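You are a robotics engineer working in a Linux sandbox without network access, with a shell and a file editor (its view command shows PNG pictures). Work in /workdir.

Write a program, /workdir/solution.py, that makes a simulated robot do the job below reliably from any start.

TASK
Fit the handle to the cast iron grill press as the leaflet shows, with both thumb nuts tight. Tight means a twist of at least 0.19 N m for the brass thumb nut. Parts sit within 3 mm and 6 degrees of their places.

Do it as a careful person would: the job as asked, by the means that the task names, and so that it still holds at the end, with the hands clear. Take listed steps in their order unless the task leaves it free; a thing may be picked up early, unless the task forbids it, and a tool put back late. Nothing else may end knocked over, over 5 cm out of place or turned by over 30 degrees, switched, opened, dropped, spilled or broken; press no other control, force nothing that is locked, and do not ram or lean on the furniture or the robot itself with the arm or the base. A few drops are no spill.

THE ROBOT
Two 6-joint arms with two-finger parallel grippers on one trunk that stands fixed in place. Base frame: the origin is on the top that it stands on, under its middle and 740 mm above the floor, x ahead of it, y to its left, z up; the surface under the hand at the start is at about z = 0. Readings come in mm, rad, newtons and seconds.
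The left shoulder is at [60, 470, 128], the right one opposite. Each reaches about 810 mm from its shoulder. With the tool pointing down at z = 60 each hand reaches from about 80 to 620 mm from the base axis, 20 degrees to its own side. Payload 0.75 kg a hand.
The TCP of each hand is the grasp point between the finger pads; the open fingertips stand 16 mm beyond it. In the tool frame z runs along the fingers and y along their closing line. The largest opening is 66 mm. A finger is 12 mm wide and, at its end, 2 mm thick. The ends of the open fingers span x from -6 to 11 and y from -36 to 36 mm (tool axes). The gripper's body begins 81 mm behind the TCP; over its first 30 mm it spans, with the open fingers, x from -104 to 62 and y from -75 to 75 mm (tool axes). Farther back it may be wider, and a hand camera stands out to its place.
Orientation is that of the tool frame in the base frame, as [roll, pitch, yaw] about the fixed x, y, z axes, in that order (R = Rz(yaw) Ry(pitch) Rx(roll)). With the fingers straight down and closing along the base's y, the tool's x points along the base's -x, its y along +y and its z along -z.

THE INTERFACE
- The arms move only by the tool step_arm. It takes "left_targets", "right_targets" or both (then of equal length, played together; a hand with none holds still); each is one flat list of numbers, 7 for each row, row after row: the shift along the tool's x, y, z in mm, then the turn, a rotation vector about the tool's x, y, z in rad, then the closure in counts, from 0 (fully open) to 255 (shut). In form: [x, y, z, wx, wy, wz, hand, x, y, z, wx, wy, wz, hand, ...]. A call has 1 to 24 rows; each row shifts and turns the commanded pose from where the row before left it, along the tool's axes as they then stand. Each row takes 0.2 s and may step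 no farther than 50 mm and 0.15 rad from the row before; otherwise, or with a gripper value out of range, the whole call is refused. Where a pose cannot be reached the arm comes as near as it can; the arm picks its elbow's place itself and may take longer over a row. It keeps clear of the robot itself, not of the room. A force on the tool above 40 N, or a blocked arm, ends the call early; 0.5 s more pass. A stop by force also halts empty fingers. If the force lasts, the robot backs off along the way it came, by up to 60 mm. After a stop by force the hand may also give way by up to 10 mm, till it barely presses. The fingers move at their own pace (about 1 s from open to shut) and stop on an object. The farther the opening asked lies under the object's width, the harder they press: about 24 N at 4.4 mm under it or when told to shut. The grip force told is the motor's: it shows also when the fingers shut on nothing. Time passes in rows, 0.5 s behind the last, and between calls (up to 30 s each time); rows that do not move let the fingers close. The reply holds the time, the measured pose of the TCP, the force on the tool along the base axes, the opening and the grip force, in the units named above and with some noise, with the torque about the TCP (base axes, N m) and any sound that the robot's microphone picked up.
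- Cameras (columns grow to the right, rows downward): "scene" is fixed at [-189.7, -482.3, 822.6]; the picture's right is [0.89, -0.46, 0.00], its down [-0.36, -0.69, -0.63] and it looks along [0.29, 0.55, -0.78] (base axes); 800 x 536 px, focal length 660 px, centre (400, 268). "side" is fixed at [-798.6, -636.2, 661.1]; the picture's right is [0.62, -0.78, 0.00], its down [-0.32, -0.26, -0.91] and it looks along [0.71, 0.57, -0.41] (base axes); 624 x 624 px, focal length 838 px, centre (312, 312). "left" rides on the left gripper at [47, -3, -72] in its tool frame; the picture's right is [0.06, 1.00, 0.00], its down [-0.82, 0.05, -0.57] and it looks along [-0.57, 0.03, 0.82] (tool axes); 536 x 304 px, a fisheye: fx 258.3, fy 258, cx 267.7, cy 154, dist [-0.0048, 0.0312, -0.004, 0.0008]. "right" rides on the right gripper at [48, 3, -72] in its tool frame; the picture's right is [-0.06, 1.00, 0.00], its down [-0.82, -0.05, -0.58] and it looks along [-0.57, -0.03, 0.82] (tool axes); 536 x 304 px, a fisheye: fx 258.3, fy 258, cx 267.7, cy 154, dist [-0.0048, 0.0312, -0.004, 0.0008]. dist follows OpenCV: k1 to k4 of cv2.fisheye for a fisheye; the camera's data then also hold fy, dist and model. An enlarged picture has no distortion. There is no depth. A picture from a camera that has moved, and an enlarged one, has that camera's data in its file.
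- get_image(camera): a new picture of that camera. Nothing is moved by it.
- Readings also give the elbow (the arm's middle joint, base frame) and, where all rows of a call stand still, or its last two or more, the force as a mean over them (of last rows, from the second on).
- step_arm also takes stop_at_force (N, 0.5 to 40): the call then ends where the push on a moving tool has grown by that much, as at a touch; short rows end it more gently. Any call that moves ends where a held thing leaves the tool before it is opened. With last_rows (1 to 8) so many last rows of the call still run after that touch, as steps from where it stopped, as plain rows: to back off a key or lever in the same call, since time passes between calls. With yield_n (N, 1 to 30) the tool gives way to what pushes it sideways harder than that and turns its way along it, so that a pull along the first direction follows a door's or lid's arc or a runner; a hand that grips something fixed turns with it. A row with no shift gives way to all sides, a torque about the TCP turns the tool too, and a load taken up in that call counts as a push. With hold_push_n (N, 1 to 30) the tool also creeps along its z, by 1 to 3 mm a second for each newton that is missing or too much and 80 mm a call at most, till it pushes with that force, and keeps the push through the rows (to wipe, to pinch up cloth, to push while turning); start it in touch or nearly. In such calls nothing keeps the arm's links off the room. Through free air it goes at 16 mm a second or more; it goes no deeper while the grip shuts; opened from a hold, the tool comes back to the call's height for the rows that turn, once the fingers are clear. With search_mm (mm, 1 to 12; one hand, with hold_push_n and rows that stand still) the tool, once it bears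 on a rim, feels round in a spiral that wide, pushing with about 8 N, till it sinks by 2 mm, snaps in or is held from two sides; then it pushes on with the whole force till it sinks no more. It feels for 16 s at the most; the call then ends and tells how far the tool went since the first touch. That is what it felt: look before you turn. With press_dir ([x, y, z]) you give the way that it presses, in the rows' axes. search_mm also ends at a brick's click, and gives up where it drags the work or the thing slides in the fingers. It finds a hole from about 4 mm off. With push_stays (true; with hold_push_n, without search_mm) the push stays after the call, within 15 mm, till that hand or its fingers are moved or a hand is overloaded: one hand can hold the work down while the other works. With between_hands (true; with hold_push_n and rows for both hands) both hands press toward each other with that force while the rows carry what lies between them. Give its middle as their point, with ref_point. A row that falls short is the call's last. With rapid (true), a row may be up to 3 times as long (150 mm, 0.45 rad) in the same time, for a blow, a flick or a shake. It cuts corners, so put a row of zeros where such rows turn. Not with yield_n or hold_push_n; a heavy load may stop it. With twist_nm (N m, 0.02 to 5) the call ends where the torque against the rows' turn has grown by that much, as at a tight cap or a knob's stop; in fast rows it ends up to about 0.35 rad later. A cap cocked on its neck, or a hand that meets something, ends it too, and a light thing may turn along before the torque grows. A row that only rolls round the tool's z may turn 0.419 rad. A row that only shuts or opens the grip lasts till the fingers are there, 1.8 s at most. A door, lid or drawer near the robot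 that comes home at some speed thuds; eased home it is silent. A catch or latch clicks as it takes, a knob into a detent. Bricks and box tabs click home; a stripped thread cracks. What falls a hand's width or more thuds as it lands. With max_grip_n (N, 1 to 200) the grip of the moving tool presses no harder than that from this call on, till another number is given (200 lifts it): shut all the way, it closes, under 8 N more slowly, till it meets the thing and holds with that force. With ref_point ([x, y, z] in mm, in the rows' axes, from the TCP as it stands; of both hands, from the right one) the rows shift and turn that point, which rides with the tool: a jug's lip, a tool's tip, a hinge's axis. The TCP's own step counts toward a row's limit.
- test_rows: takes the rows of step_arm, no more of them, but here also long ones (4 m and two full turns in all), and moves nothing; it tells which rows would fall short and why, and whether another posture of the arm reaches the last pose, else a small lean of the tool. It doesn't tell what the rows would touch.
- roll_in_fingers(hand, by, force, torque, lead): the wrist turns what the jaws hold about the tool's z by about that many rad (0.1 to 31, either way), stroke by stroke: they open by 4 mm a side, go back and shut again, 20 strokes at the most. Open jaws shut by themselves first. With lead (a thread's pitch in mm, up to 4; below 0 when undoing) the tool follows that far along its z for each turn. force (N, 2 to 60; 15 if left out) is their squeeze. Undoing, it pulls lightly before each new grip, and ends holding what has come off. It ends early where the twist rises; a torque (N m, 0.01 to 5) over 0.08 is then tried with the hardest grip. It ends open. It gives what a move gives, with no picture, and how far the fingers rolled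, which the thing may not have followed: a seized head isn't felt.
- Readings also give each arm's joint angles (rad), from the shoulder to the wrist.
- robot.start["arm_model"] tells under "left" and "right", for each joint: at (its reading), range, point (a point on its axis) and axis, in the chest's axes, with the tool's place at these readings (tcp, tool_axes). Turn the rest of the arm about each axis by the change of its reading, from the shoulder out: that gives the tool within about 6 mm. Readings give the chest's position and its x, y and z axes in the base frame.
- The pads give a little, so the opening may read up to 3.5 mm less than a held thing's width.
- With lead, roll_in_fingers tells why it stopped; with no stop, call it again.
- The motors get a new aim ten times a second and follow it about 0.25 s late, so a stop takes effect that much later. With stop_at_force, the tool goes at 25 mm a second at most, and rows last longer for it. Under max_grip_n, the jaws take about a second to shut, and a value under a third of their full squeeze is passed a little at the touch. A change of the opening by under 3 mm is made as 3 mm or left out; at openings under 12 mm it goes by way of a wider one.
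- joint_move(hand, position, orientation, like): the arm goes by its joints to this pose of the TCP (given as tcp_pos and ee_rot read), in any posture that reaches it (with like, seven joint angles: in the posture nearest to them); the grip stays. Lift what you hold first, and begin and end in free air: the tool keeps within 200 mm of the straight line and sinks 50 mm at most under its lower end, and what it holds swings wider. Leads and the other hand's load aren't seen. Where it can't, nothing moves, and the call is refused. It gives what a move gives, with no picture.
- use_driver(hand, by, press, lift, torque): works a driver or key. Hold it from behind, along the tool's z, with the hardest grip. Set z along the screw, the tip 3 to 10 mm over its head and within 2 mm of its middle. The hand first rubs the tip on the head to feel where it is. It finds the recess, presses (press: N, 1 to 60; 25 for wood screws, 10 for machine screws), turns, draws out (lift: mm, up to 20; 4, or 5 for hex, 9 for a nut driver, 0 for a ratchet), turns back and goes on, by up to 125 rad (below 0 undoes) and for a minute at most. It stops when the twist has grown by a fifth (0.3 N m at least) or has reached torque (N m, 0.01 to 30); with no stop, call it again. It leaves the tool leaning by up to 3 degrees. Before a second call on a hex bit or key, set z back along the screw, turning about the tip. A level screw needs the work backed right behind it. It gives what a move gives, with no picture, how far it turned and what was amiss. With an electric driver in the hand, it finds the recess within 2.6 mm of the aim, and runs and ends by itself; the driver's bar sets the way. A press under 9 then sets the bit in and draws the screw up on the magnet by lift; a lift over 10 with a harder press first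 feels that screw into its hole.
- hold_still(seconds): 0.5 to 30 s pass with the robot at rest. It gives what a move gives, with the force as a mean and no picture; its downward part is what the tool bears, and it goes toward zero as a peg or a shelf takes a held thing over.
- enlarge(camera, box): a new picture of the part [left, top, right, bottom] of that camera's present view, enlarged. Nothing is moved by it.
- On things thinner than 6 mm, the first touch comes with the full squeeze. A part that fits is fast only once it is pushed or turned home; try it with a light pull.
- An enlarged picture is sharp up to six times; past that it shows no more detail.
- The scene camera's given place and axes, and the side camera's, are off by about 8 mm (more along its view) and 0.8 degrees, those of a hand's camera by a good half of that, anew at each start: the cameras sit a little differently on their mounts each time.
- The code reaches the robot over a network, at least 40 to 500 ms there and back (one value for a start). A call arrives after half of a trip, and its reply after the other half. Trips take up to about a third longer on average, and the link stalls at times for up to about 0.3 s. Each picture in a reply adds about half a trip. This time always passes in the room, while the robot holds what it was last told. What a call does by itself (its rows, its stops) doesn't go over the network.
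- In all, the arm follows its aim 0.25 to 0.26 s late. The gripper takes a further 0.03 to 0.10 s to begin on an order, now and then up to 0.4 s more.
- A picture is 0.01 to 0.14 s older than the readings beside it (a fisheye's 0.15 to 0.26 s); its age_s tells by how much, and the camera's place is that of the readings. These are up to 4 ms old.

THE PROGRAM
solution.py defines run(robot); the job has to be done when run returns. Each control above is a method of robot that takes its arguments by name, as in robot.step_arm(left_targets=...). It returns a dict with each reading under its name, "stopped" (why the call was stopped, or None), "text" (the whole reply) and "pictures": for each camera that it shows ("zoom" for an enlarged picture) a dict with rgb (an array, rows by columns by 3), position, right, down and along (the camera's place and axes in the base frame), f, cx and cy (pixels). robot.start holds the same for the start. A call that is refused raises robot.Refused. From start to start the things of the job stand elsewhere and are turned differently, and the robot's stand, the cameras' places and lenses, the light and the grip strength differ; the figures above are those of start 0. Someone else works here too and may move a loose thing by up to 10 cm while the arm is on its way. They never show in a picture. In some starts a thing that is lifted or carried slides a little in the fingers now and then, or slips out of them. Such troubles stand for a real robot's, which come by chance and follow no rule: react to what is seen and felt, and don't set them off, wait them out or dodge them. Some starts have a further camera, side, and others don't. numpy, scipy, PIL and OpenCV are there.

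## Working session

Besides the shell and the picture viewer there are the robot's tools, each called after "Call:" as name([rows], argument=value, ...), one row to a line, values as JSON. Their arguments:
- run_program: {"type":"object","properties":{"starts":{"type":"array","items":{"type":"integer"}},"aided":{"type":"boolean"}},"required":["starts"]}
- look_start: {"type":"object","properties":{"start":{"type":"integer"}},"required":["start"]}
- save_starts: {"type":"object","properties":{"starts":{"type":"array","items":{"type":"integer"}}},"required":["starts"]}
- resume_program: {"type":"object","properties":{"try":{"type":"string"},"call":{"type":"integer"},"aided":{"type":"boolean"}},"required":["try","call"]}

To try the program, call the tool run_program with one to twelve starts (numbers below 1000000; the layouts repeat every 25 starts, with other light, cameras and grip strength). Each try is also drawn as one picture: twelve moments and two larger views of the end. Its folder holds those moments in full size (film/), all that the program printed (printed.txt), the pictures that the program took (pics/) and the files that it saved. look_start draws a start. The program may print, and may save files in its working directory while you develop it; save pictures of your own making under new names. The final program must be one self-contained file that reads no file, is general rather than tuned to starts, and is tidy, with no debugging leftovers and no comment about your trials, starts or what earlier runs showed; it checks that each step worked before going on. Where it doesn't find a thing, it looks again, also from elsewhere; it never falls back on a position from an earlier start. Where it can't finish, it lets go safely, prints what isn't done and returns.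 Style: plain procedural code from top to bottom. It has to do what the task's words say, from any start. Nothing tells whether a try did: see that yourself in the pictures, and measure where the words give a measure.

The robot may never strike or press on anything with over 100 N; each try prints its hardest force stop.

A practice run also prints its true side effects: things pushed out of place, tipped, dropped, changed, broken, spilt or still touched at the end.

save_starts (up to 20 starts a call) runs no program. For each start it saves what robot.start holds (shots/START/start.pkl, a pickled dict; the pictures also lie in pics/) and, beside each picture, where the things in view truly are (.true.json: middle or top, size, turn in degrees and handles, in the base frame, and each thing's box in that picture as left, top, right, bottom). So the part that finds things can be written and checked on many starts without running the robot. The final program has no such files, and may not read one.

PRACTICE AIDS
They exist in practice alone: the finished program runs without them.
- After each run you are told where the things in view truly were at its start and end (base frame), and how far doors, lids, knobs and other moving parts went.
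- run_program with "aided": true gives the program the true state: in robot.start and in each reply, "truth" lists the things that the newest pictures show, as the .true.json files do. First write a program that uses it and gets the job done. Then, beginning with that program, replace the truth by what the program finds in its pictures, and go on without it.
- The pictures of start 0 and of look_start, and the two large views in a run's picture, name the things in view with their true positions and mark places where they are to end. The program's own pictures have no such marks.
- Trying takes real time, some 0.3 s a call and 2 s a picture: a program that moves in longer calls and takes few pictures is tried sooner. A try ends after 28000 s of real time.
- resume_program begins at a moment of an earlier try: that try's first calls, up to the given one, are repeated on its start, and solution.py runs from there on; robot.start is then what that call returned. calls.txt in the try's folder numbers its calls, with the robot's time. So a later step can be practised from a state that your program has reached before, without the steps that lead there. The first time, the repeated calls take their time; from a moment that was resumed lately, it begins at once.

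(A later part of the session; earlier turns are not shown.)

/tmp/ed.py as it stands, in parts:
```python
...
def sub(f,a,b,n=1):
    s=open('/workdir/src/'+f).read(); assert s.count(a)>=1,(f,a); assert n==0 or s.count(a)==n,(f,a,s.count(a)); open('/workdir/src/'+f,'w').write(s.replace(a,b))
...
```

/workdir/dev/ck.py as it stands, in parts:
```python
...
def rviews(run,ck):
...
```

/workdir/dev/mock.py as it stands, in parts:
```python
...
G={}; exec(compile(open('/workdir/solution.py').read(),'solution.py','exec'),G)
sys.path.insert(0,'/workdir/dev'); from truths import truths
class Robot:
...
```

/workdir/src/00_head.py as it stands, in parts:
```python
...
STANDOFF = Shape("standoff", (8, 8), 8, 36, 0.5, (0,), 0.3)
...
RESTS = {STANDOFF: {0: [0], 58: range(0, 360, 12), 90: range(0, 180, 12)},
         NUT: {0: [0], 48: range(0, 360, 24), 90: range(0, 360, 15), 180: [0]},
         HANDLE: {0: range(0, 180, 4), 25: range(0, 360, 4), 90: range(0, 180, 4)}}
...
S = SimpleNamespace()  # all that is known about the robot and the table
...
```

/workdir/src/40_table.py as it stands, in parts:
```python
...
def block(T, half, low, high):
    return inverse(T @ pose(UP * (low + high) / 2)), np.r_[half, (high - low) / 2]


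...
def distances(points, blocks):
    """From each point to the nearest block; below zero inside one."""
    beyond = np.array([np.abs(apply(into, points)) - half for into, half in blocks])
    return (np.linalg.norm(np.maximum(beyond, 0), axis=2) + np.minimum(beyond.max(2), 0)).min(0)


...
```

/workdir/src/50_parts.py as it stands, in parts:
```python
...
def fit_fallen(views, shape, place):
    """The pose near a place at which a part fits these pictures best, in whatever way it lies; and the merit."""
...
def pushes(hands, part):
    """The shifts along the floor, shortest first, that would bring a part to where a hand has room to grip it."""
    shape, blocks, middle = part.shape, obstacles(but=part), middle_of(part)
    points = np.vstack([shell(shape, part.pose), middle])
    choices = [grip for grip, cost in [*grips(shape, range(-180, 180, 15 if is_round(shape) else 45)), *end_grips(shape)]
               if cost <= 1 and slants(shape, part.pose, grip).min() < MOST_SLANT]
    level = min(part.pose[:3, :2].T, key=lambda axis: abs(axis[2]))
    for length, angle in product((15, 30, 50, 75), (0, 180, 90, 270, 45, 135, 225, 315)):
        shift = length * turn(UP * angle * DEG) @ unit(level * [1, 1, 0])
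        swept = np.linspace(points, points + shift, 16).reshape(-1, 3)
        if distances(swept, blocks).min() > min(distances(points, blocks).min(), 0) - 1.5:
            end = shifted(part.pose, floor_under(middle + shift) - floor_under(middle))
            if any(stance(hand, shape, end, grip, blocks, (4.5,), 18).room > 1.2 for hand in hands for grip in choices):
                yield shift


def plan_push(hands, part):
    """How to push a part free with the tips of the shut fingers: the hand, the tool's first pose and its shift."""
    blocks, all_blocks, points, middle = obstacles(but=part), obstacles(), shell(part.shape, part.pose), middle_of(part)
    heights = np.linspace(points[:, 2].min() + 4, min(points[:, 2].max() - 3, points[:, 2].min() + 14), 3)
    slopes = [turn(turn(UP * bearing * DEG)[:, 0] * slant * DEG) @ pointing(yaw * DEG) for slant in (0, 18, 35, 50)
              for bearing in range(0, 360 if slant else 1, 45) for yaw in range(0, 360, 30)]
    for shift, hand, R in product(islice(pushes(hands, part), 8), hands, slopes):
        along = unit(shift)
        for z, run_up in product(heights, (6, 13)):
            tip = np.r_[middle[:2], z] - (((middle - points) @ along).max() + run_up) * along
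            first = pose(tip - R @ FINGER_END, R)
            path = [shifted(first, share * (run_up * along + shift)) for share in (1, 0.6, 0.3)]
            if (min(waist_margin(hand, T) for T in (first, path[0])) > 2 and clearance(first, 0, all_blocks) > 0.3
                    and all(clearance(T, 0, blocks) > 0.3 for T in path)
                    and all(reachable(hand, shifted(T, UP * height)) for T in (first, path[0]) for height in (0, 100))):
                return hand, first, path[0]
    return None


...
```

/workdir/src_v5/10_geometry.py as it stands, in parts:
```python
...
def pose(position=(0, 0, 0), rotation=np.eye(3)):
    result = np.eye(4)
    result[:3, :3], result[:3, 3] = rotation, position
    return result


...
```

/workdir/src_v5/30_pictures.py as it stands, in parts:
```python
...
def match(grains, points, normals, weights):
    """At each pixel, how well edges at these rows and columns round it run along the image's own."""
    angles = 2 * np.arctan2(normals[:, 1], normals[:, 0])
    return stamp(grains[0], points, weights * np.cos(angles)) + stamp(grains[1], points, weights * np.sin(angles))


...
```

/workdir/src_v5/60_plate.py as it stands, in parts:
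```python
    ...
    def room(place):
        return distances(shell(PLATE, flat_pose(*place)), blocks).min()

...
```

```bash
cd /workdir; for s in 601 606 611 618; do echo == $s; grep -E "MISHAP|WEDGE|wedge|push|examine|stage|TRUTH|pick |<|Trace|CHECK" runs/028_start$s/notes.txt | cut -c1-175; done
```

```text
== 601
[79 162s] CHECKPOINT prep call 79
[79 162s] CHECKPOINT reach call 79
[87 176s] pick standoff 5.5 3.8 [ 0. 12.] 30 0.87 [-0.13  0.14 -0.55  0.   -0.    0.  ]
[94 191s]    TRUTH steel standoff [176.0, 75.0, 8.0] yaw 72.0 tilt 90 [-2.0, 18.0]
[94 191s]    <step_arm> ['heard: thud'] None
[94 191s] MISHAP DROP standoff
[111 225s] examine standoff [176.06  71.81   9.85] 91 [175.94  75.91   3.44] 87
[111 225s] WEDGE [0, 0]
[111 225s] MISHAP the standoff could not be gripped for its place
[119 269s] examine standoff [229.48 113.4   17.92] 164 [227.53 113.42  16.81] 0
[124 287s] pick standoff 4.4 3.9 [-0.59 -6.  ] 30 0.79 [ 0.42 -0.24 -0.57  0.   -0.    0.  ]
[130 300s]    TRUTH steel standoff [203.0, 105.0, 17.0] yaw 61.0 tilt 108 [1.0, 33.0]
[130 300s]    <step_arm> ['heard: thud'] None
[130 300s] MISHAP DROP standoff
[142 322s] examine standoff [208.11  74.98  20.1 ] 243 [201.34 106.46  16.19] 72
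[142 322s] WEDGE [0, 0]
[142 322s] stage left 90 [306.   334.     7.85]
[147 351s] pick standoff 3.7 2.3 [46.23  0.  ] 50 0.86 [-0.39 -0.31 -0.34  0.26 -0.31 -0.  ]
[150 357s]    TRUTH steel standoff [202.0, 107.0, 17.0] yaw 61.0 tilt 107 [1.0, 32.0]
[157 373s]    TRUTH steel standoff [314.0, 311.0, 8.0] yaw 0.0 tilt 90 [-3.0, 19.0]
[168 391s] examine standoff [306.   316.     7.85] 92 [307.49 315.39   8.08] 90
[174 410s] pick standoff 1.6 0.3 [-89.59 -52.  ] 30 0.87 [ 0.32 -3.41 -1.04  0.61  0.3   0.  ]
[179 419s]    TRUTH steel standoff [315.0, 311.0, 8.0] yaw 0.0 tilt 90 [-3.0, 19.0]
[205 459s] CHECKPOINT s1 call 205
[214 477s] examine standoff [175.94  75.91   3.44] 118 [174.37  75.95   6.61] 90
[214 477s] stage left 90 [306.   334.     7.85]
[219 498s] pick standoff -0.5 -10.9 [71.91  0.  ] 42 0.88 [-0.63  0.25  0.4   0.24  0.04  0.  ]
[225 508s] MISHAP the fingers did not get down round the standoff
[236 526s] examine standoff [174.65  75.52   7.2 ] 132 [174.52  75.87   6.8 ] 90
[236 526s] stage left 90 [306.   334.     7.85]
[242 556s] pick standoff -0.5 -11.1 [-108.26    0.  ] 45.0 0.8 [-1.14 -1.04  0.47  0.59  0.36 -0.  ]
[258 587s]    TRUTH steel standoff [311.0, 313.0, 8.0] yaw 179.0 tilt 90 [-2.0, 18.0]
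[269 606s] examine standoff [306.   316.     7.85] 81 [303.91 316.86   7.76] 89
[269 606s] stage left 0 [306.  330.    0.1]
[274 632s] pick standoff 1.5 0.4 [89.27 38.  ] 30 0.86 [ 0.45 -2.82  0.41  0.35  0.75 -0.  ]
[280 642s]    TRUTH steel standoff [310.0, 313.0, 8.0] yaw 179.0 tilt 90 [-2.0, 18.0]
[288 661s]    TRUTH steel standoff [308.0, 325.0, 18.0] yaw -59.0 tilt 180 [0.0, 36.0]
[299 684s] examine standoff [306.  330.   18.1] 188 [300.77 328.31  18.07] 1
[304 704s] pick standoff 5.5 3.6 [-3.06 24.  ] 30 0.95 [-0.98  0.21  0.02 -0.    0.   -0.  ]
[335 753s]    TRUTH steel standoff [190.0, -82.0, 34.0] yaw 32.0 tilt 180 [16.0, 52.0]
[337 755s] CHECKPOINT s2 call 337
[346 773s] pick handle 5.5 3.7 [-10.14  12.  ] 44 0.77 [-0.59 -0.35  0.06  0.   -0.    0.27]
[357 793s]    <step_arm> ['heard: thud'] None
[357 793s] MISHAP DROP handle
[369 843s] examine handle [ 154.05 -199.     17.  ] -180 [ 135.3  -187.98   20.69] 92
[379 877s] examine handle [214.85 133.8   18.4 ] -12 [227.89 140.67  11.35] 66
[387 907s] examine handle [255.65 -93.4   17.  ] -23 [277.84 -78.79  29.85] 73
[397 955s] examine handle [134.85 -63.8   17.  ] 6 [149.33 -70.27  29.23] 88
[405 982s] examine handle [241.25 131.4   18.4 ] -31 [228.66 131.99  10.12] 69
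[411 1005s] examine handle [207.65 157.8   17.  ] -130 [226.64 144.61  14.51] 67
[421 1057s] examine handle [122.53 214.14  14.53] 453 [122.33 214.61  14.97] 1
[425 1078s] pick handle 5.5 3.7 [-9.88 12.  ] 44 0.8 [-1.    0.3  -0.42  0.   -0.    0.2 ]
[455 1124s] CHECKPOINT h call 455
== 606
[79 142s] CHECKPOINT prep call 79
[112 201s] CHECKPOINT reach call 112
[120 218s] pick standoff 5.5 3.3 [45. 30.] 30 0.96 [ 0.04  0.88  0.34 -0.   -0.   -0.  ]
[127 232s]    TRUTH steel standoff [216.0, 126.0, 17.0] yaw 7.0 tilt 71 [1.0, 33.0]
[127 232s]    <step_arm> ['heard: thud'] None
[127 232s] MISHAP DROP standoff
[140 258s] examine standoff [148.14 -12.7   20.1 ] -108 [148.63 -18.74  27.44] 92
[151 283s] examine standoff [135.98 284.44  22.08] 178 [135.41 285.24  23.86] 1
[156 300s] pick standoff 5.2 3.5 [-6.19 30.  ] 30 0.97 [-1.54 -1.4   0.33 -0.   -0.   -0.  ]
[162 313s]    TRUTH steel standoff [152.0, 232.0, 23.0] yaw 110.0 tilt 38 [2.0, 44.0]
[162 313s]    <step_arm> ['heard: thud'] None
[162 313s] MISHAP DROP standoff
[186 364s] examine standoff [222.5  127.    18.25] 199 [221.63 126.42  17.22] 71
[186 364s] WEDGE [10, 6]
[186 364s] push left [205.54 119.31  34.2 ] [17.86  6.48  0.  ] 0.0 [0. 0. 1.]
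[194 388s]    TRUTH steel standoff [156.0, 233.0, 23.0] yaw 112.0 tilt 38 [2.0, 44.0]
[194 388s]    TRUTH steel standoff [225.0, 130.0, 17.0] yaw 12.0 tilt 71 [1.0, 33.0]
[194 388s]   pushed [ 1.04  2.21 -0.02] [0.4, -1.5, -1.3]
[195 391s]    TRUTH steel standoff [224.0, 130.0, 17.0] yaw 11.0 tilt 72 [1.0, 33.0]
[204 405s] examine standoff [234.14 130.96  17.33] 144 [230.27 130.81  17.01] 72
[204 405s] stage left 0 [278.  176.    0.1]
[209 428s] pick standoff 0.9 -0.5 [-63.12  19.73] 30 0.75 [-0.46  0.38 -0.62 -0.27 -0.26 -0.  ]
[212 433s]    TRUTH steel standoff [155.0, 232.0, 23.0] yaw 109.0 tilt 37 [2.0, 44.0]
[212 433s]    TRUTH steel standoff [225.0, 132.0, 20.0] yaw 9.0 tilt 69 [3.0, 36.0]
[230 468s] examine standoff [278.  176.   18.1] 176 [279.61 173.42  19.35] 1
[235 483s] pick standoff 5.5 3.3 [47.28 30.  ] 30 0.97 [-2.79 -2.37 -0.65 -0.    0.   -0.  ]
[258 514s] CHECKPOINT s1 call 258
[275 544s] examine standoff [158.64 264.96  18.25] -26 [178.02 259.35   8.22] 89
[287 573s] examine standoff [157.5  235.5    9.85] -85 [162.88 238.99   5.98] 58
[295 594s] examine standoff [218.   141.     9.85] -111 [224.69 131.55  15.59] 91
[317 660s] examine standoff [ 114.   -119.     18.25] -20 [ 114.15 -143.02   19.18] 87
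[331 698s] examine standoff [217.5   16.     9.85] -55 [229.99  29.84  33.81] 75
[351 757s] examine standoff [158.5  210.5    9.85] -45 [165.48 206.93  21.56] 102
[371 808s] examine standoff [157.    26.5    9.85] -75 [156.5   28.11  32.53] 97
[385 842s] examine standoff [ 178.   -149.5    18.25] -66 [ 189.04 -138.56   29.48] 99
[390 853s] MISHAP no standoff was found
[411 897s] examine standoff [157.5  267.     9.85] -111 [161.82 258.73  31.42] 45
[419 915s] examine standoff [157.5  235.5    9.85] -65 [160.27 228.56  13.94] 84
[431 941s] examine standoff [213.  128.   20.1] -20 [215.42 122.36  13.6 ] 83
[451 986s] examine standoff [ 114.   -119.     18.25] -64 [ 113.04 -124.14   34.51] 104
[467 1026s] examine standoff [216.    16.     9.85] -85 [235.27  27.14  35.38] 63
[479 1055s] examine standoff [214.5  274.5    9.85] -29 [214.04 296.01   4.2 ] 90
[495 1090s] examine standoff [158.5  210.5    9.85] -61 [160.48 232.32   9.65] 89
[515 1134s] examine standoff [157.    25.     9.85] -67 [156.24  26.73  35.85] 95
[529 1170s] examine standoff [ 178.   -149.5    18.25] -62 [ 198.57 -126.54   18.16] 90
[534 1184s] MISHAP no standoff was found
[547 1218s] examine standoff [214.64 130.96  20.1 ] -56 [218.98 127.03  13.86] 91
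[563 1261s] examine standoff [159.   268.5    9.85] -27 [180.18 260.29  17.71] 87
[572 1282s] examine standoff [157.5  234.     9.85] 242 [158.41 232.5   23.69] 38
[578 1308s] pick standoff 1.6 -0.1 [-178.78  -12.91] 25.0 0.93 [-0.1  -1.36  0.6   0.31  0.16  0.  ]
[583 1315s]    TRUTH steel standoff [155.0, 232.0, 23.0] yaw 109.0 tilt 38 [2.0, 43.0]
[607 1348s] CHECKPOINT s2 call 607
[617 1368s] pick handle 5.5 3.1 [-89.29  24.  ] 44 0.7 [-1.19  0.78 -1.52 -0.    0.   -0.07]
[623 1381s]    TRUTH wooden press handle [204.0, 57.0, 18.0] yaw -39.0 tilt 44 [0.0, 37.0]
[623 1381s] MISHAP DROP handle
[635 1422s] examine handle [ 222.43 -130.42   17.  ] -170 [ 230.5  -110.76    9.99] 76
[644 1451s] examine handle [130.43  99.18  17.  ] -76 [147.22  98.25  25.72] 89
[653 1486s] examine handle [111.23 -67.22  17.  ] -105 [120.8  -72.07  20.91] 88
[666 1551s] examine handle [200.83  53.58  17.  ] 535 [209.8   56.86  18.46] 44
[666 1551s] WEDGE [0, 0]
[666 1551s] MISHAP the handle could not be gripped for its place
[672 1587s] examine handle [209.8   56.86  18.64] 568 [209.49  57.98  18.26] 44
[672 1587s] MISHAP the handle could not be gripped for its place
[678 1625s] examine handle [209.49  57.98  18.93] 565 [209.44  57.07  18.47] 44
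[678 1625s] push left [217.24  -5.84  29.93] [-8.63 80.54  0.  ] 18.000000000000007 [0. 0. 1.]
[684 1669s]    TRUTH wooden press handle [204.0, 59.0, 18.0] yaw -39.0 tilt 44 [0.0, 37.0]
[685 1673s]    TRUTH wooden press handle [204.0, 82.0, 19.0] yaw -36.0 tilt 49 [0.0, 37.0]
[685 1673s]   pushed [ 0.55  3.08 -4.1 ] [1.2, -2.5, 0.0]
[695 1692s] examine handle [203.4  113.45  18.75] -377 [224.71  94.36  22.11] 83
[705 1756s] examine handle [209.4   81.05  18.4 ] 588 [209.23  82.5   18.64] 49
[705 1756s] stage left 42 [334.75 351.32  10.11]
[709 1789s] pick handle 5.5 0.6 [143.89   0.45] 36 0.41 [ 0.06  1.08 -1.77  0.01 -0.97 -1.69]
[709 1789s] MISHAP the handle is no longer where it was
[719 1806s] examine handle [209.23  82.5   18.91] 592 [209.4   81.73  18.75] 49
[719 1806s] stage left 42 [334.74 351.32  10.11]
[723 1838s] pick handle 5.5 0.6 [144.16   0.07] 36 0.62 [-0.02 -1.04 -1.11 -0.41  0.44 -0.31]
[726 1843s]    TRUTH wooden press handle [201.0, 79.0, 17.0] yaw -35.0 tilt 31 [0.0, 34.0]
[728 1845s]    TRUTH wooden press handle [198.0, 76.0, 18.0] yaw -36.0 tilt 38 [0.0, 36.0]
[734 1858s]    TRUTH wooden press handle [328.0, 339.0, 17.0] yaw -7.0 tilt 27 [0.0, 33.0]
[746 1879s] examine handle [334.   344.    18.29] 137 [333.73 338.47  11.33] 1
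[750 1909s] pick handle 5.5 3.7 [ -6.71 -18.  ] 44 0.74 [-2.99  0.56 -0.08  0.    0.    0.12]
[784 1950s] CHECKPOINT h call 784
== 611
[82 180s] CHECKPOINT prep call 82
[132 292s] CHECKPOINT reach call 132
[142 315s] pick standoff 4.2 3.9 [0. 6.] 30 0.85 [ 0.06 -0.38 -0.83  0.    0.    0.  ]
[150 334s]    TRUTH steel standoff [166.0, 72.0, 8.0] yaw 18.0 tilt 90 [-3.0, 19.0]
[150 334s]    <step_arm> ['heard: thud'] None
[150 334s] MISHAP DROP standoff
[167 375s] examine standoff [174.11  67.69  18.25] 132 [169.89  73.22   6.64] 89
[167 375s] WEDGE [6]
[167 375s] push left [155.34  66.27  28.19] [18.07  5.88  0.  ] 18.000000000000007 [0. 0. 1.]
[177 403s]    TRUTH steel standoff [176.0, 74.0, 8.0] yaw 12.0 tilt 90 [-3.0, 19.0]
[177 403s]   pushed [-0.91  1.16 -0.05] [0.5, -3.5, -0.5]
[187 424s] examine standoff [182.53  77.34   7.85] 145 [179.36  75.77   6.77] 90
[187 424s] stage left 90 [292.   278.     7.85]
[193 455s] pick standoff 2.8 2.4 [-77.56   0.  ] 30 0.63 [-1.37  0.01  0.7   0.02 -0.25 -0.  ]
[201 471s]    TRUTH steel standoff [177.0, 74.0, 8.0] yaw 12.0 tilt 90 [-3.0, 19.0]
[209 495s]    TRUTH steel standoff [291.0, 257.0, 8.0] yaw 179.0 tilt 90 [-3.0, 19.0]
[222 520s] examine standoff [292.   260.     7.85] 144 [293.82 258.92   6.93] 89
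[229 543s] pick standoff 1.6 0.3 [-90.83 -52.  ] 30 0.84 [-1.52 -0.76  1.23  0.14 -0.15  0.  ]
[235 555s]    TRUTH steel standoff [292.0, 257.0, 8.0] yaw 178.0 tilt 90 [-3.0, 19.0]
[238 567s]    TRUTH steel standoff [206.0, -23.0, 20.0] yaw 4.0 tilt 90 [10.0, 30.0]
[238 567s]    <step_arm> ['heard: thud'] None
[238 567s] MISHAP DROP standoff
[251 598s] examine standoff [209.9  -18.55   9.85] 101 [209.94 -21.28  20.14] 88
[251 598s] WEDGE [0, 0]
[251 598s] stage right 90 [ 292.   -382.      7.85]
[256 618s] pick standoff 5.5 4.0 [3.24 0.  ] 50 0.86 [ 0.6  -0.36  0.33  0.81 -0.08 -0.  ]
[262 630s]    TRUTH steel standoff [205.0, -21.0, 20.0] yaw 4.0 tilt 90 [10.0, 30.0]
[269 648s]    TRUTH steel standoff [290.0, -400.0, 8.0] yaw 0.0 tilt 90 [-2.0, 18.0]
[280 669s] examine standoff [ 292.   -400.      7.85] 124 [ 293.13 -398.03    7.61] 90
[286 690s] pick standoff 1.6 0.3 [ 90.17 -52.  ] 30 0.82 [ 0.63 -2.43  1.22 -0.34 -0.2   0.  ]
[295 707s]    TRUTH steel standoff [291.0, -400.0, 8.0] yaw 2.0 tilt 90 [-2.0, 18.0]
[314 745s] CHECKPOINT s1 call 314
[327 776s] examine standoff [ 98.53 107.79  21.8 ] 200 [ 98.66 107.05  21.33] 0
[333 802s] pick standoff 5.3 3.5 [ 7.42 30.  ] 30 0.95 [-0.26  0.36 -1.05 -0.    0.    0.  ]
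[363 853s] CHECKPOINT s2 call 363
[373 876s] pick handle 5.5 3.2 [-82.45  24.  ] 44 0.75 [-0.42 -0.45 -0.99 -0.    0.    0.2 ]
[380 892s]    <step_arm> ['stopped in row 9 (left hand): the held thing left the tool; the commanded pose is now the measured one'] stopped in row 9 (left hand): the held thin
[380 892s] MISHAP the handle slipped out of the fingers
[394 947s] examine handle [158.92 190.47  15.39] 494 [159.1  190.32  15.27] 0
[399 982s] pick handle 5.5 3.2 [-83.59  24.  ] 44 0.76 [ 0.42  0.57 -0.87  0.   -0.    0.05]
[406 1000s]    TRUTH wooden press handle [166.0, 109.0, 24.0] yaw -70.0 tilt 7 [4.0, 43.0]
[406 1000s]    <step_arm> ['heard: thud'] None
[406 1000s] MISHAP DROP handle
[420 1048s] examine handle [ 138.67 -195.67   18.4 ] -355 [ 143.95 -208.36    9.25] 24
[429 1082s] examine handle [160.27 120.33  13.1 ] 490 [169.32 111.12  23.32] 7
[429 1082s] WEDGE [0, 0]
[435 1107s] pick handle 5.5 3.4 [-69.98  11.44] 44 0.75 [-0.22 -0.17 -1.26  0.23  0.4   0.13]
[443 1124s]    <step_arm> ['stopped in row 9 (left hand): the held thing left the tool; the commanded pose is now the measured one'] stopped in row 9 (left hand): the held thi
[443 1124s] MISHAP the handle slipped out of the fingers
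[444 1126s]    TRUTH wooden press handle [180.0, 116.0, 23.0] yaw -64.0 tilt 6 [4.0, 42.0]
[456 1167s] examine handle [183.96 118.88  17.04] 486 [183.79 118.29  22.94] 7
[456 1167s] WEDGE [18, 8]
[456 1167s] push left [212.42 132.33  34.6 ] [-18.93  -9.09   0.  ] 0.0 [0. 0. 1.]
[462 1199s]    TRUTH wooden press handle [166.0, 108.0, 24.0] yaw -62.0 tilt 7 [4.0, 43.0]
[462 1199s]   pushed [ 0.27  0.62 -0.61] [1.3, -1.7, -0.2]
[471 1216s] examine handle [170.54 111.92  23.77] 452 [170.17 110.59  23.82] 7
[475 1241s] pick handle 5.5 3.3 [-62.35  17.46] 44 0.8 [ 0.01  0.33 -1.33  0.22  0.16  0.17]
[483 1256s]    TRUTH wooden press handle [167.0, 109.0, 24.0] yaw -62.0 tilt 7 [4.0, 43.0]
[512 1305s] CHECKPOINT h call 512
== 618
[76 140s] CHECKPOINT prep call 76
[93 172s] CHECKPOINT reach call 93
[104 190s] pick standoff 5.2 3.8 [ 0. 12.] 30 0.93 [-0.21  2.12  0.04  0.    0.   -0.  ]
[113 204s]    TRUTH steel standoff [171.0, 74.0, 15.0] yaw -58.0 tilt 64 [-2.0, 31.0]
[113 204s]    <step_arm> ['heard: thud'] None
[113 204s] MISHAP DROP standoff
[125 226s] examine standoff [195.27  68.18   9.85] -36 [175.42  72.32  12.49] 83
[133 246s] examine standoff [ 68.35 270.88  21.92] 181 [ 68.04 271.23  22.97] 1
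[138 260s] pick standoff 5.4 3.8 [ 5.5 12. ] 30 0.92 [-1.31  0.93  0.46  0.    0.   -0.  ]
[149 278s]    TRUTH steel standoff [171.0, 74.0, 14.0] yaw -58.0 tilt 64 [-2.0, 31.0]
[149 278s]    <step_arm> ['heard: thud'] None
[149 278s] MISHAP DROP standoff
[161 300s] examine standoff [133.89 149.17  21.74] 123 [131.56 152.46  22.47] 1
[166 317s] pick standoff 5.5 3.9 [1.6 6. ] 30 0.8 [-0.08  0.34 -0.05  0.    0.    0.  ]
[194 353s] CHECKPOINT s1 call 194
[207 380s] examine standoff [196.01  69.51   9.85] 131 [170.16  76.79  13.5 ] 66
[213 403s] pick standoff 0.2 -1.6 [-88.12 -36.11] 22 0.93 [-1.14 -1.86  0.44 -0.27  2.02 -0.  ]
[224 417s]    TRUTH steel standoff [170.0, 74.0, 15.0] yaw -60.0 tilt 65 [-2.0, 31.0]
[259 461s] CHECKPOINT s2 call 259
[268 479s] pick handle 5.5 3.2 [89.92 18.  ] 44 0.65 [ 1.65 -0.24  0.32 -0.    0.    0.2 ]
[275 496s]    <step_arm> ['heard: thud'] None
[276 498s] MISHAP DROP handle
[288 540s] examine handle [  70.83 -237.84   17.  ] -115 [  64.   -223.87   19.71] 98
[294 570s] examine handle [230.03 -95.44  18.4 ] -315 [230.95 -75.3   21.5 ] 29
[300 605s] examine handle [ 141.23 -182.64   13.1 ] -41 [ 142.47 -186.67   17.78] 91
[310 677s] examine handle [ 158.03 -185.04   18.4 ] -355 [ 160.61 -186.67   12.19] 3
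[319 715s] examine handle [189.23  63.76  13.1 ] 465 [189.29  65.3   10.85] 1
[323 746s] pick handle 0.1 -0.2 [ -5.56 -18.  ] 36 0.69 [-0.44 -0.6  -0.41 -0.   -0.   -0.1 ]
[329 756s]    <step_arm> ['stopped in row 7 (left hand): the held thing left the tool; the commanded pose is now the measured one'] stopped in row 7 (left hand): the held thin
[329 756s] MISHAP the handle slipped out of the fingers
[343 801s] examine handle [192.94  66.46  11.01] 463 [193.12  66.63  10.67] 1
[348 830s] pick handle 1.3 0.1 [175.86 -12.  ] 36 0.81 [ 0.31 -0.84 -0.22 -0.   -0.   -0.22]
[380 871s] CHECKPOINT h call 380
```

```bash
cd /workdir && cat dev/ck.py | cut -c1-240; sed -n 120,330p src/30_pictures.py
```

```text
import off; globals().update({k:v for k,v in off.__dict__.items() if not k.startswith('__')})
def unslice(v):
    if isinstance(v,slice) and isinstance(v.stop,tuple): return ([s for s in (STANDOFF,HANDLE,NUT) if tuple(s)==v.stop]+[Shape(*v.stop)])[0]
    if isinstance(v,(list,tuple)) and not isinstance(v,Shape): return type(v)(map(unslice,v))
    if isinstance(v,dict): return {k:unslice(x) for k,x in v.items()}
    if isinstance(v,SimpleNamespace): return SimpleNamespace(**unslice(vars(v)))
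    return v
def load_ck(f):
    d=unslice(pickle.load(open(f,'rb'))); d.pop('n'); vars(S).update(d); S.joints=getattr(S,'joints',{})
def rviews(run,ck):
    load_ck(ck); L=pickle.load(open(f'/workdir/runs/{run}/log.pkl','rb')); out={}; held=S.held; S.held={}
    ents=[e for e in L['log'] if e['name'] in('enlarge','get_image')]
    files=sorted((f for f in glob.glob(f'/workdir/runs/{run}/pics/*.png') if '/000_' not in f),key=lambda f:int(os.path.basename(f).split('_')[0]))[-len(ents):]
    for e,f in zip(ents,files):
        S.state=e['state']; take_readings(e["last"]); h=e['args']['camera']; p=loadpic(f); v=make_view(p,h if h in HANDS else None); v.rgb=p['rgb']; v.state=e['state']; v.file=f; v.e=e; out[int(os.path.basename(f).split('_')[0])]=v
    S.state=L['state']; S.L=L; S.held=held
    return out
    steps = np.arange(-reach - 3, reach + 3.1, 0.5)
    profile = sample(image, uv[:, None] + normals[:, None] * steps[:, None])
    seen = np.isfinite(profile).reshape(len(uv), -1).all(1)
    linear = np.nan_to_num(np.exp(profile))
    slope, rise = linear[:, 6:-2] - linear[:, 2:-6], np.nan_to_num(profile[:, 8:] - profile[:, :-8])
    if image.ndim == 3:
        slope, rise = np.linalg.norm(slope, axis=2), np.linalg.norm(rise, axis=2) / np.sqrt(3)
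    steps = steps[4:-4]
    peak = np.zeros(slope.shape, bool)
    peak[:, 1:-1] = (slope[:, 1:-1] >= slope[:, :-2]) & (slope[:, 1:-1] > slope[:, 2:])
    merit = np.minimum(rise, 5 * least) * (peak & (rise > least)) * np.exp(-(steps / reach) ** 2)
    k, i = np.clip(merit.argmax(1), 1, len(steps) - 2), np.arange(len(uv))
    a, b, c = slope[i, k - 1], slope[i, k], slope[i, k + 1]
    offsets = steps[k] + 0.25 * np.clip((a - c) / (a - 2 * b + c - 1e-9), -1, 1)
    return offsets, seen & (merit[i, k] > 0), seen


def stamp(image, points, values):
    """At each pixel, the sum of the image's values at the points round it, each times its own value."""
    half = int(np.abs(points[:, :2]).max()) + 1
    kernel = np.zeros((2 * half + 1,) * 2, np.float32)
    np.add.at(kernel, tuple(np.round(points[:, :2]).astype(int).T + half), values)
    return cv2.filter2D(image, -1, kernel, borderType=cv2.BORDER_CONSTANT)


def grain(image, blur):
    """At each pixel, how clearly an edge runs along a row or column, and along a diagonal."""
    down, across = (np.nan_to_num(ndimage.gaussian_filter(image, (blur, blur, 0), order, truncate=2.5))
                    for order in ((1, 0, 0), (0, 1, 0)))
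    power = (down ** 2 + across ** 2).sum(2) + 3 * (0.015 / blur) ** 2
    return (down ** 2 - across ** 2).sum(2) / power, 2 * (down * across).sum(2) / power


def match(grains, points, normals, weights):
    """At each pixel, how well edges at these rows and columns round it run along the image's own."""
    angles = 2 * np.arctan2(normals[:, 1], normals[:, 0])
    return stamp(grains[0], points, weights * np.cos(angles)) + stamp(grains[1], points, weights * np.sin(angles))


def slide_edges(image, uv, normals, reach):
    """The offsets along the normals by which the edges, shifted as one, fit best."""
    inside = ((uv > 0) & (uv < image.shape[1::-1])).all(1)
    if not inside.any():
        return np.zeros(len(uv)), inside, inside
    middle = uv[inside].mean(0)
    score = match(grain(np.atleast_3d(image), 1.5), (uv[inside] - middle)[:, ::-1], normals[inside, ::-1], 1)
    shifts = np.dstack(np.indices(score.shape)[::-1]) - middle
    best = (score * np.clip(3 - 3 * np.linalg.norm(shifts, axis=2) / reach, 0, 1) ** 0.3).argmax()
    return normals @ shifts.reshape(-1, 2)[best], inside, inside


def fit_edges(view, image, edges, place, belief, spread, guess, reaches, least, noise=1.0, roam=0):
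    """Fit a model's edges to the picture, from a guess of its numbers x that may be roam pixels off.

    place(x) is the model's pose in the camera's frame; belief and spread are the mean and covariance
    of x beforehand. Tells x, its new spread, and the share and count of seen points that lie on an edge.
    """
    x, sigma = np.array(guess, float), np.sqrt(np.diag(spread))
    prior = np.linalg.inv(spread / np.outer(sigma, sigma))
    for reach in (0, *reaches) if roam else reaches:
        uv, along = pixels(view, apply(place(x), edges)).transpose(1, 0, 2)
        normals = unit(along - uv)[:, ::-1] * [-1, 1]
        if reach:
            offsets, found, seen = find_edges(image, uv, normals, reach, least)
        else:
            offsets, found, seen = slide_edges(image, uv, normals, roam)
        J = np.array([((pixels(view, apply(place(x + 1e-3 * d), edges[:, 0])) - uv) * normals).sum(1) / 1e-3
                      for d in np.diag(sigma)]).T
        step, width = np.zeros(len(x)), max(0.6 * noise, reach / 3) if reach else 3
        for softness in (3, 2, 1, 1, 1) if reach else (1000,):
            weight = found / (1 + ((offsets - J @ step) / (width * softness)) ** 2) ** 2 / max(noise, width) ** 2
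            information = J.T @ (J * weight[:, None]) + prior
            step = np.linalg.solve(information, J.T @ (weight * offsets) + prior @ ((belief - x) / sigma))
        x = x + step * sigma
    count = (found & (np.abs(offsets - J @ step) < 1.2 * noise)).sum()
    change = (x - belief) / sigma
    return SimpleNamespace(x=x, spread=np.linalg.inv(information) * np.outer(sigma, sigma), count=count,
                           share=count / max(seen.sum(), 1), surprise=np.sqrt(change @ prior @ change))


def tone(image, shape):
    """A grey image in which a shape is darker than the table: the trays by their colour."""
    return image[..., 2] - image[..., 0] if shape.name == "tray" else image.mean(2)


def search(view, shape, centre, half):
    """Where a shape stands on the level through the centre: scores from 0 to 1 and poses, best first.

    Its edges have to run along edges of the picture, and its holes, or a solid shape as a whole, to be dark.
    """
    step = np.clip(shape.half[0] / 33, 1, 3)
    axis = np.arange(-half, half, step)
    grid = np.dstack([*np.meshgrid(axis, axis, indexing="ij"), np.full((len(axis),) * 2, shape.top)]) + centre
    image = sample(view.log, project(view, grid))
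    grains, grey, seen = grain(image, 1), np.nan_to_num(tone(image, shape)), np.float32(np.isfinite(image[..., 0]))
    points, normals = outline(shape.half, shape.corner, step)
    dark, light, weights = points - 6 * normals, points + 6 * normals, np.full(len(points), 1 / len(points))
    if shape.holes:
        ring = outline((1, 1), 1, step / HOLE)[0]
        dark, light, holes = (np.vstack([ring * r + [x, 0, 0] for x in shape.holes]) for r in (1.6, 5.6, HOLE - 0.2))
        weights = np.r_[0.6 * weights, np.full(len(holes), 0.4 / len(holes))]
        points, normals = np.vstack([points, holes]), np.vstack([normals] + [ring] * len(shape.holes))
    turns = 1 if is_round(shape) else int(np.pi * max(shape.half) / step / 1.5)
    best, yaws = np.zeros_like(grey), np.zeros_like(grey)
    for yaw in np.arange(turns) * np.pi / turns:
        R = turn(UP * yaw).T / step
        outer, inner = (stamp(grey, p @ R, 1) / (stamp(seen, p @ R, 1) + 0.01) for p in (light, dark))
        score = match(grains, points @ R, normals @ R, weights) * np.clip((outer - inner) / shape.contrast, 0, 1)
        yaws[score > best] = yaw
        best = np.maximum(best, score)
    peaks = np.argwhere((best == ndimage.maximum_filter(best, int(20 / step))) & (best > 0.1))
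    found = [(best[i, j], flat_pose(*grid[i, j, :2], yaws[i, j], centre[2])) for i, j in peaks]
    return sorted(found, key=lambda item: -item[0])


def unhidden(edges, camera, shape, z):
    """The edges that a round shape's cross-section at this height doesn't hide from the camera."""
    points = edges[:, 0]
    share = (z - points[:, 2]) / (camera[2] - points[:, 2])
    crossing = points + share[:, None] * (camera - points)
    return edges[(share <= 0) | (np.hypot(*crossing[:, :2].T) > shape.corner)]


def part_edges(shape, seen):
    """The edges that show of a shape with this pose in the camera's frame; of a solid one, its silhouette."""
    camera, spacing = inverse(seen)[:3, 3], min(4, shape.half[1] / 6)
    points, normals = outline(shape.half, shape.corner, spacing)
    near = ((camera - points) * normals).sum(1) > 0
    if not shape.holes:
        return rim(points, normals, np.where(near, shape.skirt, shape.top))
    ring, edges = outline((1, 1), 1, 0.22)[0], []
    for z, outward in ((shape.top - BEVEL, BEVEL), (shape.skirt, -BEVEL)):
        if unit(camera - UP * z)[2] * np.sign(outward) > 0.1:
            edges += [rim(points - BEVEL * normals, normals, z + outward), rim(points, normals, z)]
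            edges += [rim(HOLE * ring + [x, 0, 0], ring, z + outward) for x in shape.holes if shape is not NUT or outward > 0]
        else:
            edges += [rim(points[near], normals[near], z)]
    count = int((shape.top - shape.skirt) * np.hypot(*unit(camera)[:2]) / spacing)
    if is_round(shape) and count > 1:
        sideways = shape.corner * unit(np.cross(UP, camera))
        edges += [line(foot + UP * (shape.skirt + 1), foot + UP * (shape.top - 1), count) for foot in (sideways, -sideways)]
    if shape is NUT:
        return np.vstack([unhidden(np.vstack(edges), camera, HUB, 1), unhidden(part_edges(HUB, seen), camera, NUT, NUT.skirt + 0.1)])
    return np.vstack(edges)


def in_line(camera, points, blocks):
    """Which of the sight lines from the camera through these points meet a block."""
    met = np.zeros(points.shape[:-1], bool)
    for into, half in blocks:
        start, ends = apply(into, camera), apply(into, points)
        shares = np.stack([(side * (half + 1.5) - start) / (ends - start + 1e-9) for side in (1, -1)])
        met |= np.maximum(shares.min(0).max(-1), 0) < np.minimum(shares.max(0).min(-1), 1.02)
    return met


def search_fallen(view, shape, centre, half, step, known):
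    """Where a part lies near a place on the floor, however it has fallen: scores from 0 to 1 and poses, best first.

    The edges of known blocks don't count, and those along the part count only together with those across it.
    """
    camera, level = camera_pose(view)[:3, 3], centre + UP * shape.half[1]
    reach = half + max(shape.half[0], shape.top / 2) + 8
    axis = np.arange(-reach, reach, step)
    grid = np.dstack([*np.meshgrid(axis, axis, indexing="ij"), np.zeros((len(axis),) * 2)])
    free = ~in_line(camera, grid + level, known)
    grains = [image * free for image in grain(sample(view.log, project(view, grid + level)), 1)]
    inside, found = np.abs(grid).max(2) <= half, []
    for T in (lying(shape, tilt, yaw * DEG) for tilt, yaws in RESTS[shape].items() for yaw in yaws):
        rays = apply(T, part_edges(shape, inverse(pose(camera - centre)) @ T)) + centre - camera
        cast = (camera - level + rays * (level[2] - camera[2]) / rays[..., 2:]) / step
        points, normals = cast[:, 0], unit(np.cross(UP, cast[:, 1] - cast[:, 0]))
        weights = 1 / np.exp(-((points[:, None] - points) ** 2).sum(2) * (step / 2.5) ** 2).sum(1)
        across = np.abs(normals @ T[:3, 0]) > 0.7
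        score = np.prod([np.maximum(match(grains, points, normals, group / (group.sum() + 1e-9)), 0) ** 0.5
                         for group in (weights * across, weights * ~across)], axis=0)
        peaks = np.argwhere((score == cv2.dilate(score, np.ones((15, 15)))) & (score > 0.25) & inside)
        found += [(score[i, j], shifted(T, centre + grid[i, j])) for i, j in peaks]
    return sorted(found, key=lambda item: -item[0])


def fit_part(view, image, shape, seen, spread, roam):
    """Fit a shape that is thought to have this pose in the camera's frame, but may be roam mm aside.

    The spread is along and about its own axes (mm, degrees). The fit's change leads to its true pose.
    """
    top = pose(UP * shape.top)

    def change(x):
        return top @ pose(x[:3], turn(x[3:] * DEG)) @ inverse(top)

    scale = view.focal[0] / np.linalg.norm(apply(seen, UP * shape.top))
    reaches = (4, 3, 2, 2) if shape.holes else (14, 8, 4, 3)
    if spread[3] > 5:
        reaches = np.maximum(reaches, np.round(np.array([2, 1.2, 0.7, 0.5]) * scale))
    fit = fit_edges(view, image if shape.holes else tone(image, shape), part_edges(shape, seen),
                    lambda x: seen @ change(x), np.zeros(6), np.diag(np.square(spread)), np.zeros(6),
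                    reaches, 0.04 if shape.holes else 0.15, noise=max(1, 0.12 * scale), roam=roam * scale)
    fit.change, fit.merit = change(fit.x), fit.count * (2.5 - 1.5 / max(fit.share, 0.2))
    return fit
```

```bash
cd /workdir && cat > /tmp/p.py <<'E'
import sys; sys.path.insert(0,'/workdir/dev')
from ed import *
sub('50_parts.py','''        swept = np.linspace(points, points + shift, 16).reshape(-1, 3)
        if distances(swept, blocks).min() > min(distances(points, blocks).min(), 0) - 1.5:
''','''        room = np.array([distances(swept, blocks) for swept in np.linspace(points, points + shift, length // 2)])
        if (room > np.minimum(room[0], 0) - 1.2).all():
''')
sub('50_parts.py','''            tip = np.r_[middle[:2], z] - (((middle - points) @ along).max() + run_up) * along
''','''            behind = np.r_[middle[:2], z] - np.arange(100)[:, None] * along
            tip = behind[distances(behind, [block(part.pose, part.shape.half, 0, part.shape.top)]) < run_up][-1:]
''')
E
cat > dev/g7.py <<'E'
import sys; sys.path.insert(0,'/workdir/dev')
from ck import *
import re,time
def cases(run,ck,name):
    V=rviews(run,ck); byn={v.e['n']:v for v in V.values()}
    for l in open(f'/workdir/runs/{run}/notes.txt'):
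        m=re.match(r'\[(\d+) \S+ examine (\w+) \[(.*?)\] (-?\d+) \[(.*?)\] (\d+)',l)
        if m and m[2]==name:
            n=int(m[1]); vs=[v for k,v in byn.items() if n-7<=k<=n and v.e['name']=='enlarge' and v.e['args']['box'][2]-v.e['args']['box'][0]<250][-2:]
            place=np.array(m[3].split(),float); tr=[t for v in vs for t in v.e['r'].get('truth',[]) if name in t['name'] and 'tray' not in t['name'] and np.linalg.norm(t['centre']-place)<32]
            yield n,vs,place,int(m[4]),tr[:1]
if __name__=='__main__':
  for s in sys.argv[1:]:
    run=f'028_start{s}'
    for n,vs,place,merit,tr in cases(run,f'/workdir/runs/{run}/ck_reach.pkl','standoff'):
        if not vs: continue
        S.state=vs[-1].state; out=[]
        for rests in ({0: [0], 58: range(0, 360, 12), 90: range(0, 180, 12)},{0: [0], 36: range(0,360,20), 66: range(0, 360, 12), 90: range(0, 180, 12)}):
            RESTS[STANDOFF]=rests; f=fit_fallen(vs,STANDOFF,place); out.append((round(f.merit),round(np.degrees(np.arccos(f.pose[2,2])))))
        print(s,n,place,merit,out,[(t['centre'],t['tilt']) for t in tr],flush=True)
E
python3 dev/g7.py 606 > /tmp/a.txt & python3 dev/g7.py 601 611 618 > /tmp/b.txt; wait; cat /tmp/a.txt /tmp/b.txt
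```

```text
606 140 [148.14 -12.7   20.1 ] -108 [(-88, 92), (-102, 92)] []
606 151 [135.98 284.44  22.08] 178 [(180, 1), (180, 1)] [([131.0, 285.0, 22.0], 0)]
606 186 [222.5  127.    18.25] 199 [(199, 71), (201, 71)] [([216.0, 126.0, 17.0], 71)]
606 204 [234.14 130.96  17.33] 144 [(159, 72), (159, 72)] [([224.0, 130.0, 17.0], 72)]
606 230 [278.  176.   18.1] 176 [(176, 1), (176, 1)] [([275.0, 173.0, 18.0], 0)]
606 275 [158.64 264.96  18.25] -26 [(-36, 90), (-36, 90)] []
606 287 [157.5  235.5    9.85] -85 [(-85, 58), (240, 38)] [([155.0, 232.0, 23.0], 37)]
606 295 [218.   141.     9.85] -111 [(-111, 91), (-86, 72)] []
606 317 [ 114.   -119.     18.25] -20 [(-20, 87), (-20, 87)] []
606 331 [217.5   16.     9.85] -55 [(-55, 75), (-92, 88)] []
606 351 [158.5  210.5    9.85] -45 [(-45, 102), (-81, 97)] [([155.0, 232.0, 23.0], 37)]
606 371 [157.    26.5    9.85] -75 [(-75, 97), (-75, 97)] []
606 385 [ 178.   -149.5    18.25] -66 [(-66, 99), (-62, 83)] []
606 411 [157.5  267.     9.85] -111 [(-111, 45), (-122, 98)] []
606 419 [157.5  235.5    9.85] -65 [(-65, 84), (230, 38)] [([155.0, 232.0, 23.0], 37)]
606 431 [213.  128.   20.1] -20 [(-20, 83), (-20, 83)] []
606 451 [ 114.   -119.     18.25] -64 [(-50, 71), (-90, 62)] []
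606 467 [216.    16.     9.85] -85 [(-85, 63), (-90, 71)] []
606 479 [214.5  274.5    9.85] -29 [(-29, 90), (-20, 86)] []
606 495 [158.5  210.5    9.85] -61 [(-61, 89), (-61, 89)] [([155.0, 232.0, 23.0], 37)]
606 515 [157.    25.     9.85] -67 [(-67, 95), (-67, 95)] []
606 529 [ 178.   -149.5    18.25] -62 [(-62, 90), (-62, 90)] []
606 547 [214.64 130.96  20.1 ] -56 [(-46, 97), (-46, 97)] []
606 563 [159.   268.5    9.85] -27 [(-27, 87), (-27, 87)] []
606 572 [157.5  234.     9.85] 242 [(253, 38), (250, 38)] [([155.0, 232.0, 23.0], 37)]
601 111 [176.06  71.81   9.85] 91 [(94, 87), (94, 87)] [([176.0, 75.0, 8.0], 90)]
601 119 [229.48 113.4   17.92] 164 [(165, 0), (165, 0)] [([230.0, 111.0, 18.0], 0)]
601 142 [208.11  74.98  20.1 ] 243 [(-31, 78), (-96, 107)] [([203.0, 105.0, 17.0], 108)]
601 168 [306.   316.     7.85] 92 [(92, 90), (92, 90)] [([314.0, 311.0, 8.0], 90)]
601 214 [175.94  75.91   3.44] 118 [(118, 90), (118, 90)] [([176.0, 75.0, 8.0], 90)]
601 236 [174.65  75.52   7.2 ] 132 [(95, 90), (95, 90)] [([176.0, 75.0, 8.0], 90)]
601 269 [306.   316.     7.85] 81 [(81, 89), (81, 89)] [([311.0, 313.0, 8.0], 90)]
601 299 [306.  330.   18.1] 188 [(188, 1), (188, 1)] [([308.0, 325.0, 18.0], 180)]
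611 167 [174.11  67.69  18.25] 132 [(134, 90), (134, 90)] [([166.0, 72.0, 8.0], 90)]
611 187 [182.53  77.34   7.85] 145 [(145, 90), (145, 90)] [([176.0, 74.0, 8.0], 90)]
611 222 [292.   260.     7.85] 144 [(131, 89), (131, 89)] [([291.0, 257.0, 8.0], 90)]
611 251 [209.9  -18.55   9.85] 101 [(104, 88), (104, 88)] [([206.0, -23.0, 20.0], 90)]
611 280 [ 292.   -400.      7.85] 124 [(124, 90), (118, 90)] [([290.0, -400.0, 8.0], 90)]
611 327 [ 98.53 107.79  21.8 ] 200 [(264, 0), (264, 0)] [([96.0, 105.0, 22.0], 0)]
618 125 [195.27  68.18   9.85] -36 [(-44, 83), (-44, 83)] [([171.0, 74.0, 15.0], 64)]
618 133 [ 68.35 270.88  21.92] 181 [(180, 2), (180, 2)] [([69.0, 269.0, 22.0], 0)]
618 161 [133.89 149.17  21.74] 123 [(125, 1), (125, 1)] [([133.0, 151.0, 22.0], 0)]
618 207 [196.01  69.51   9.85] 131 [(138, 66), (134, 66)] [([171.0, 74.0, 14.0], 64)]
```

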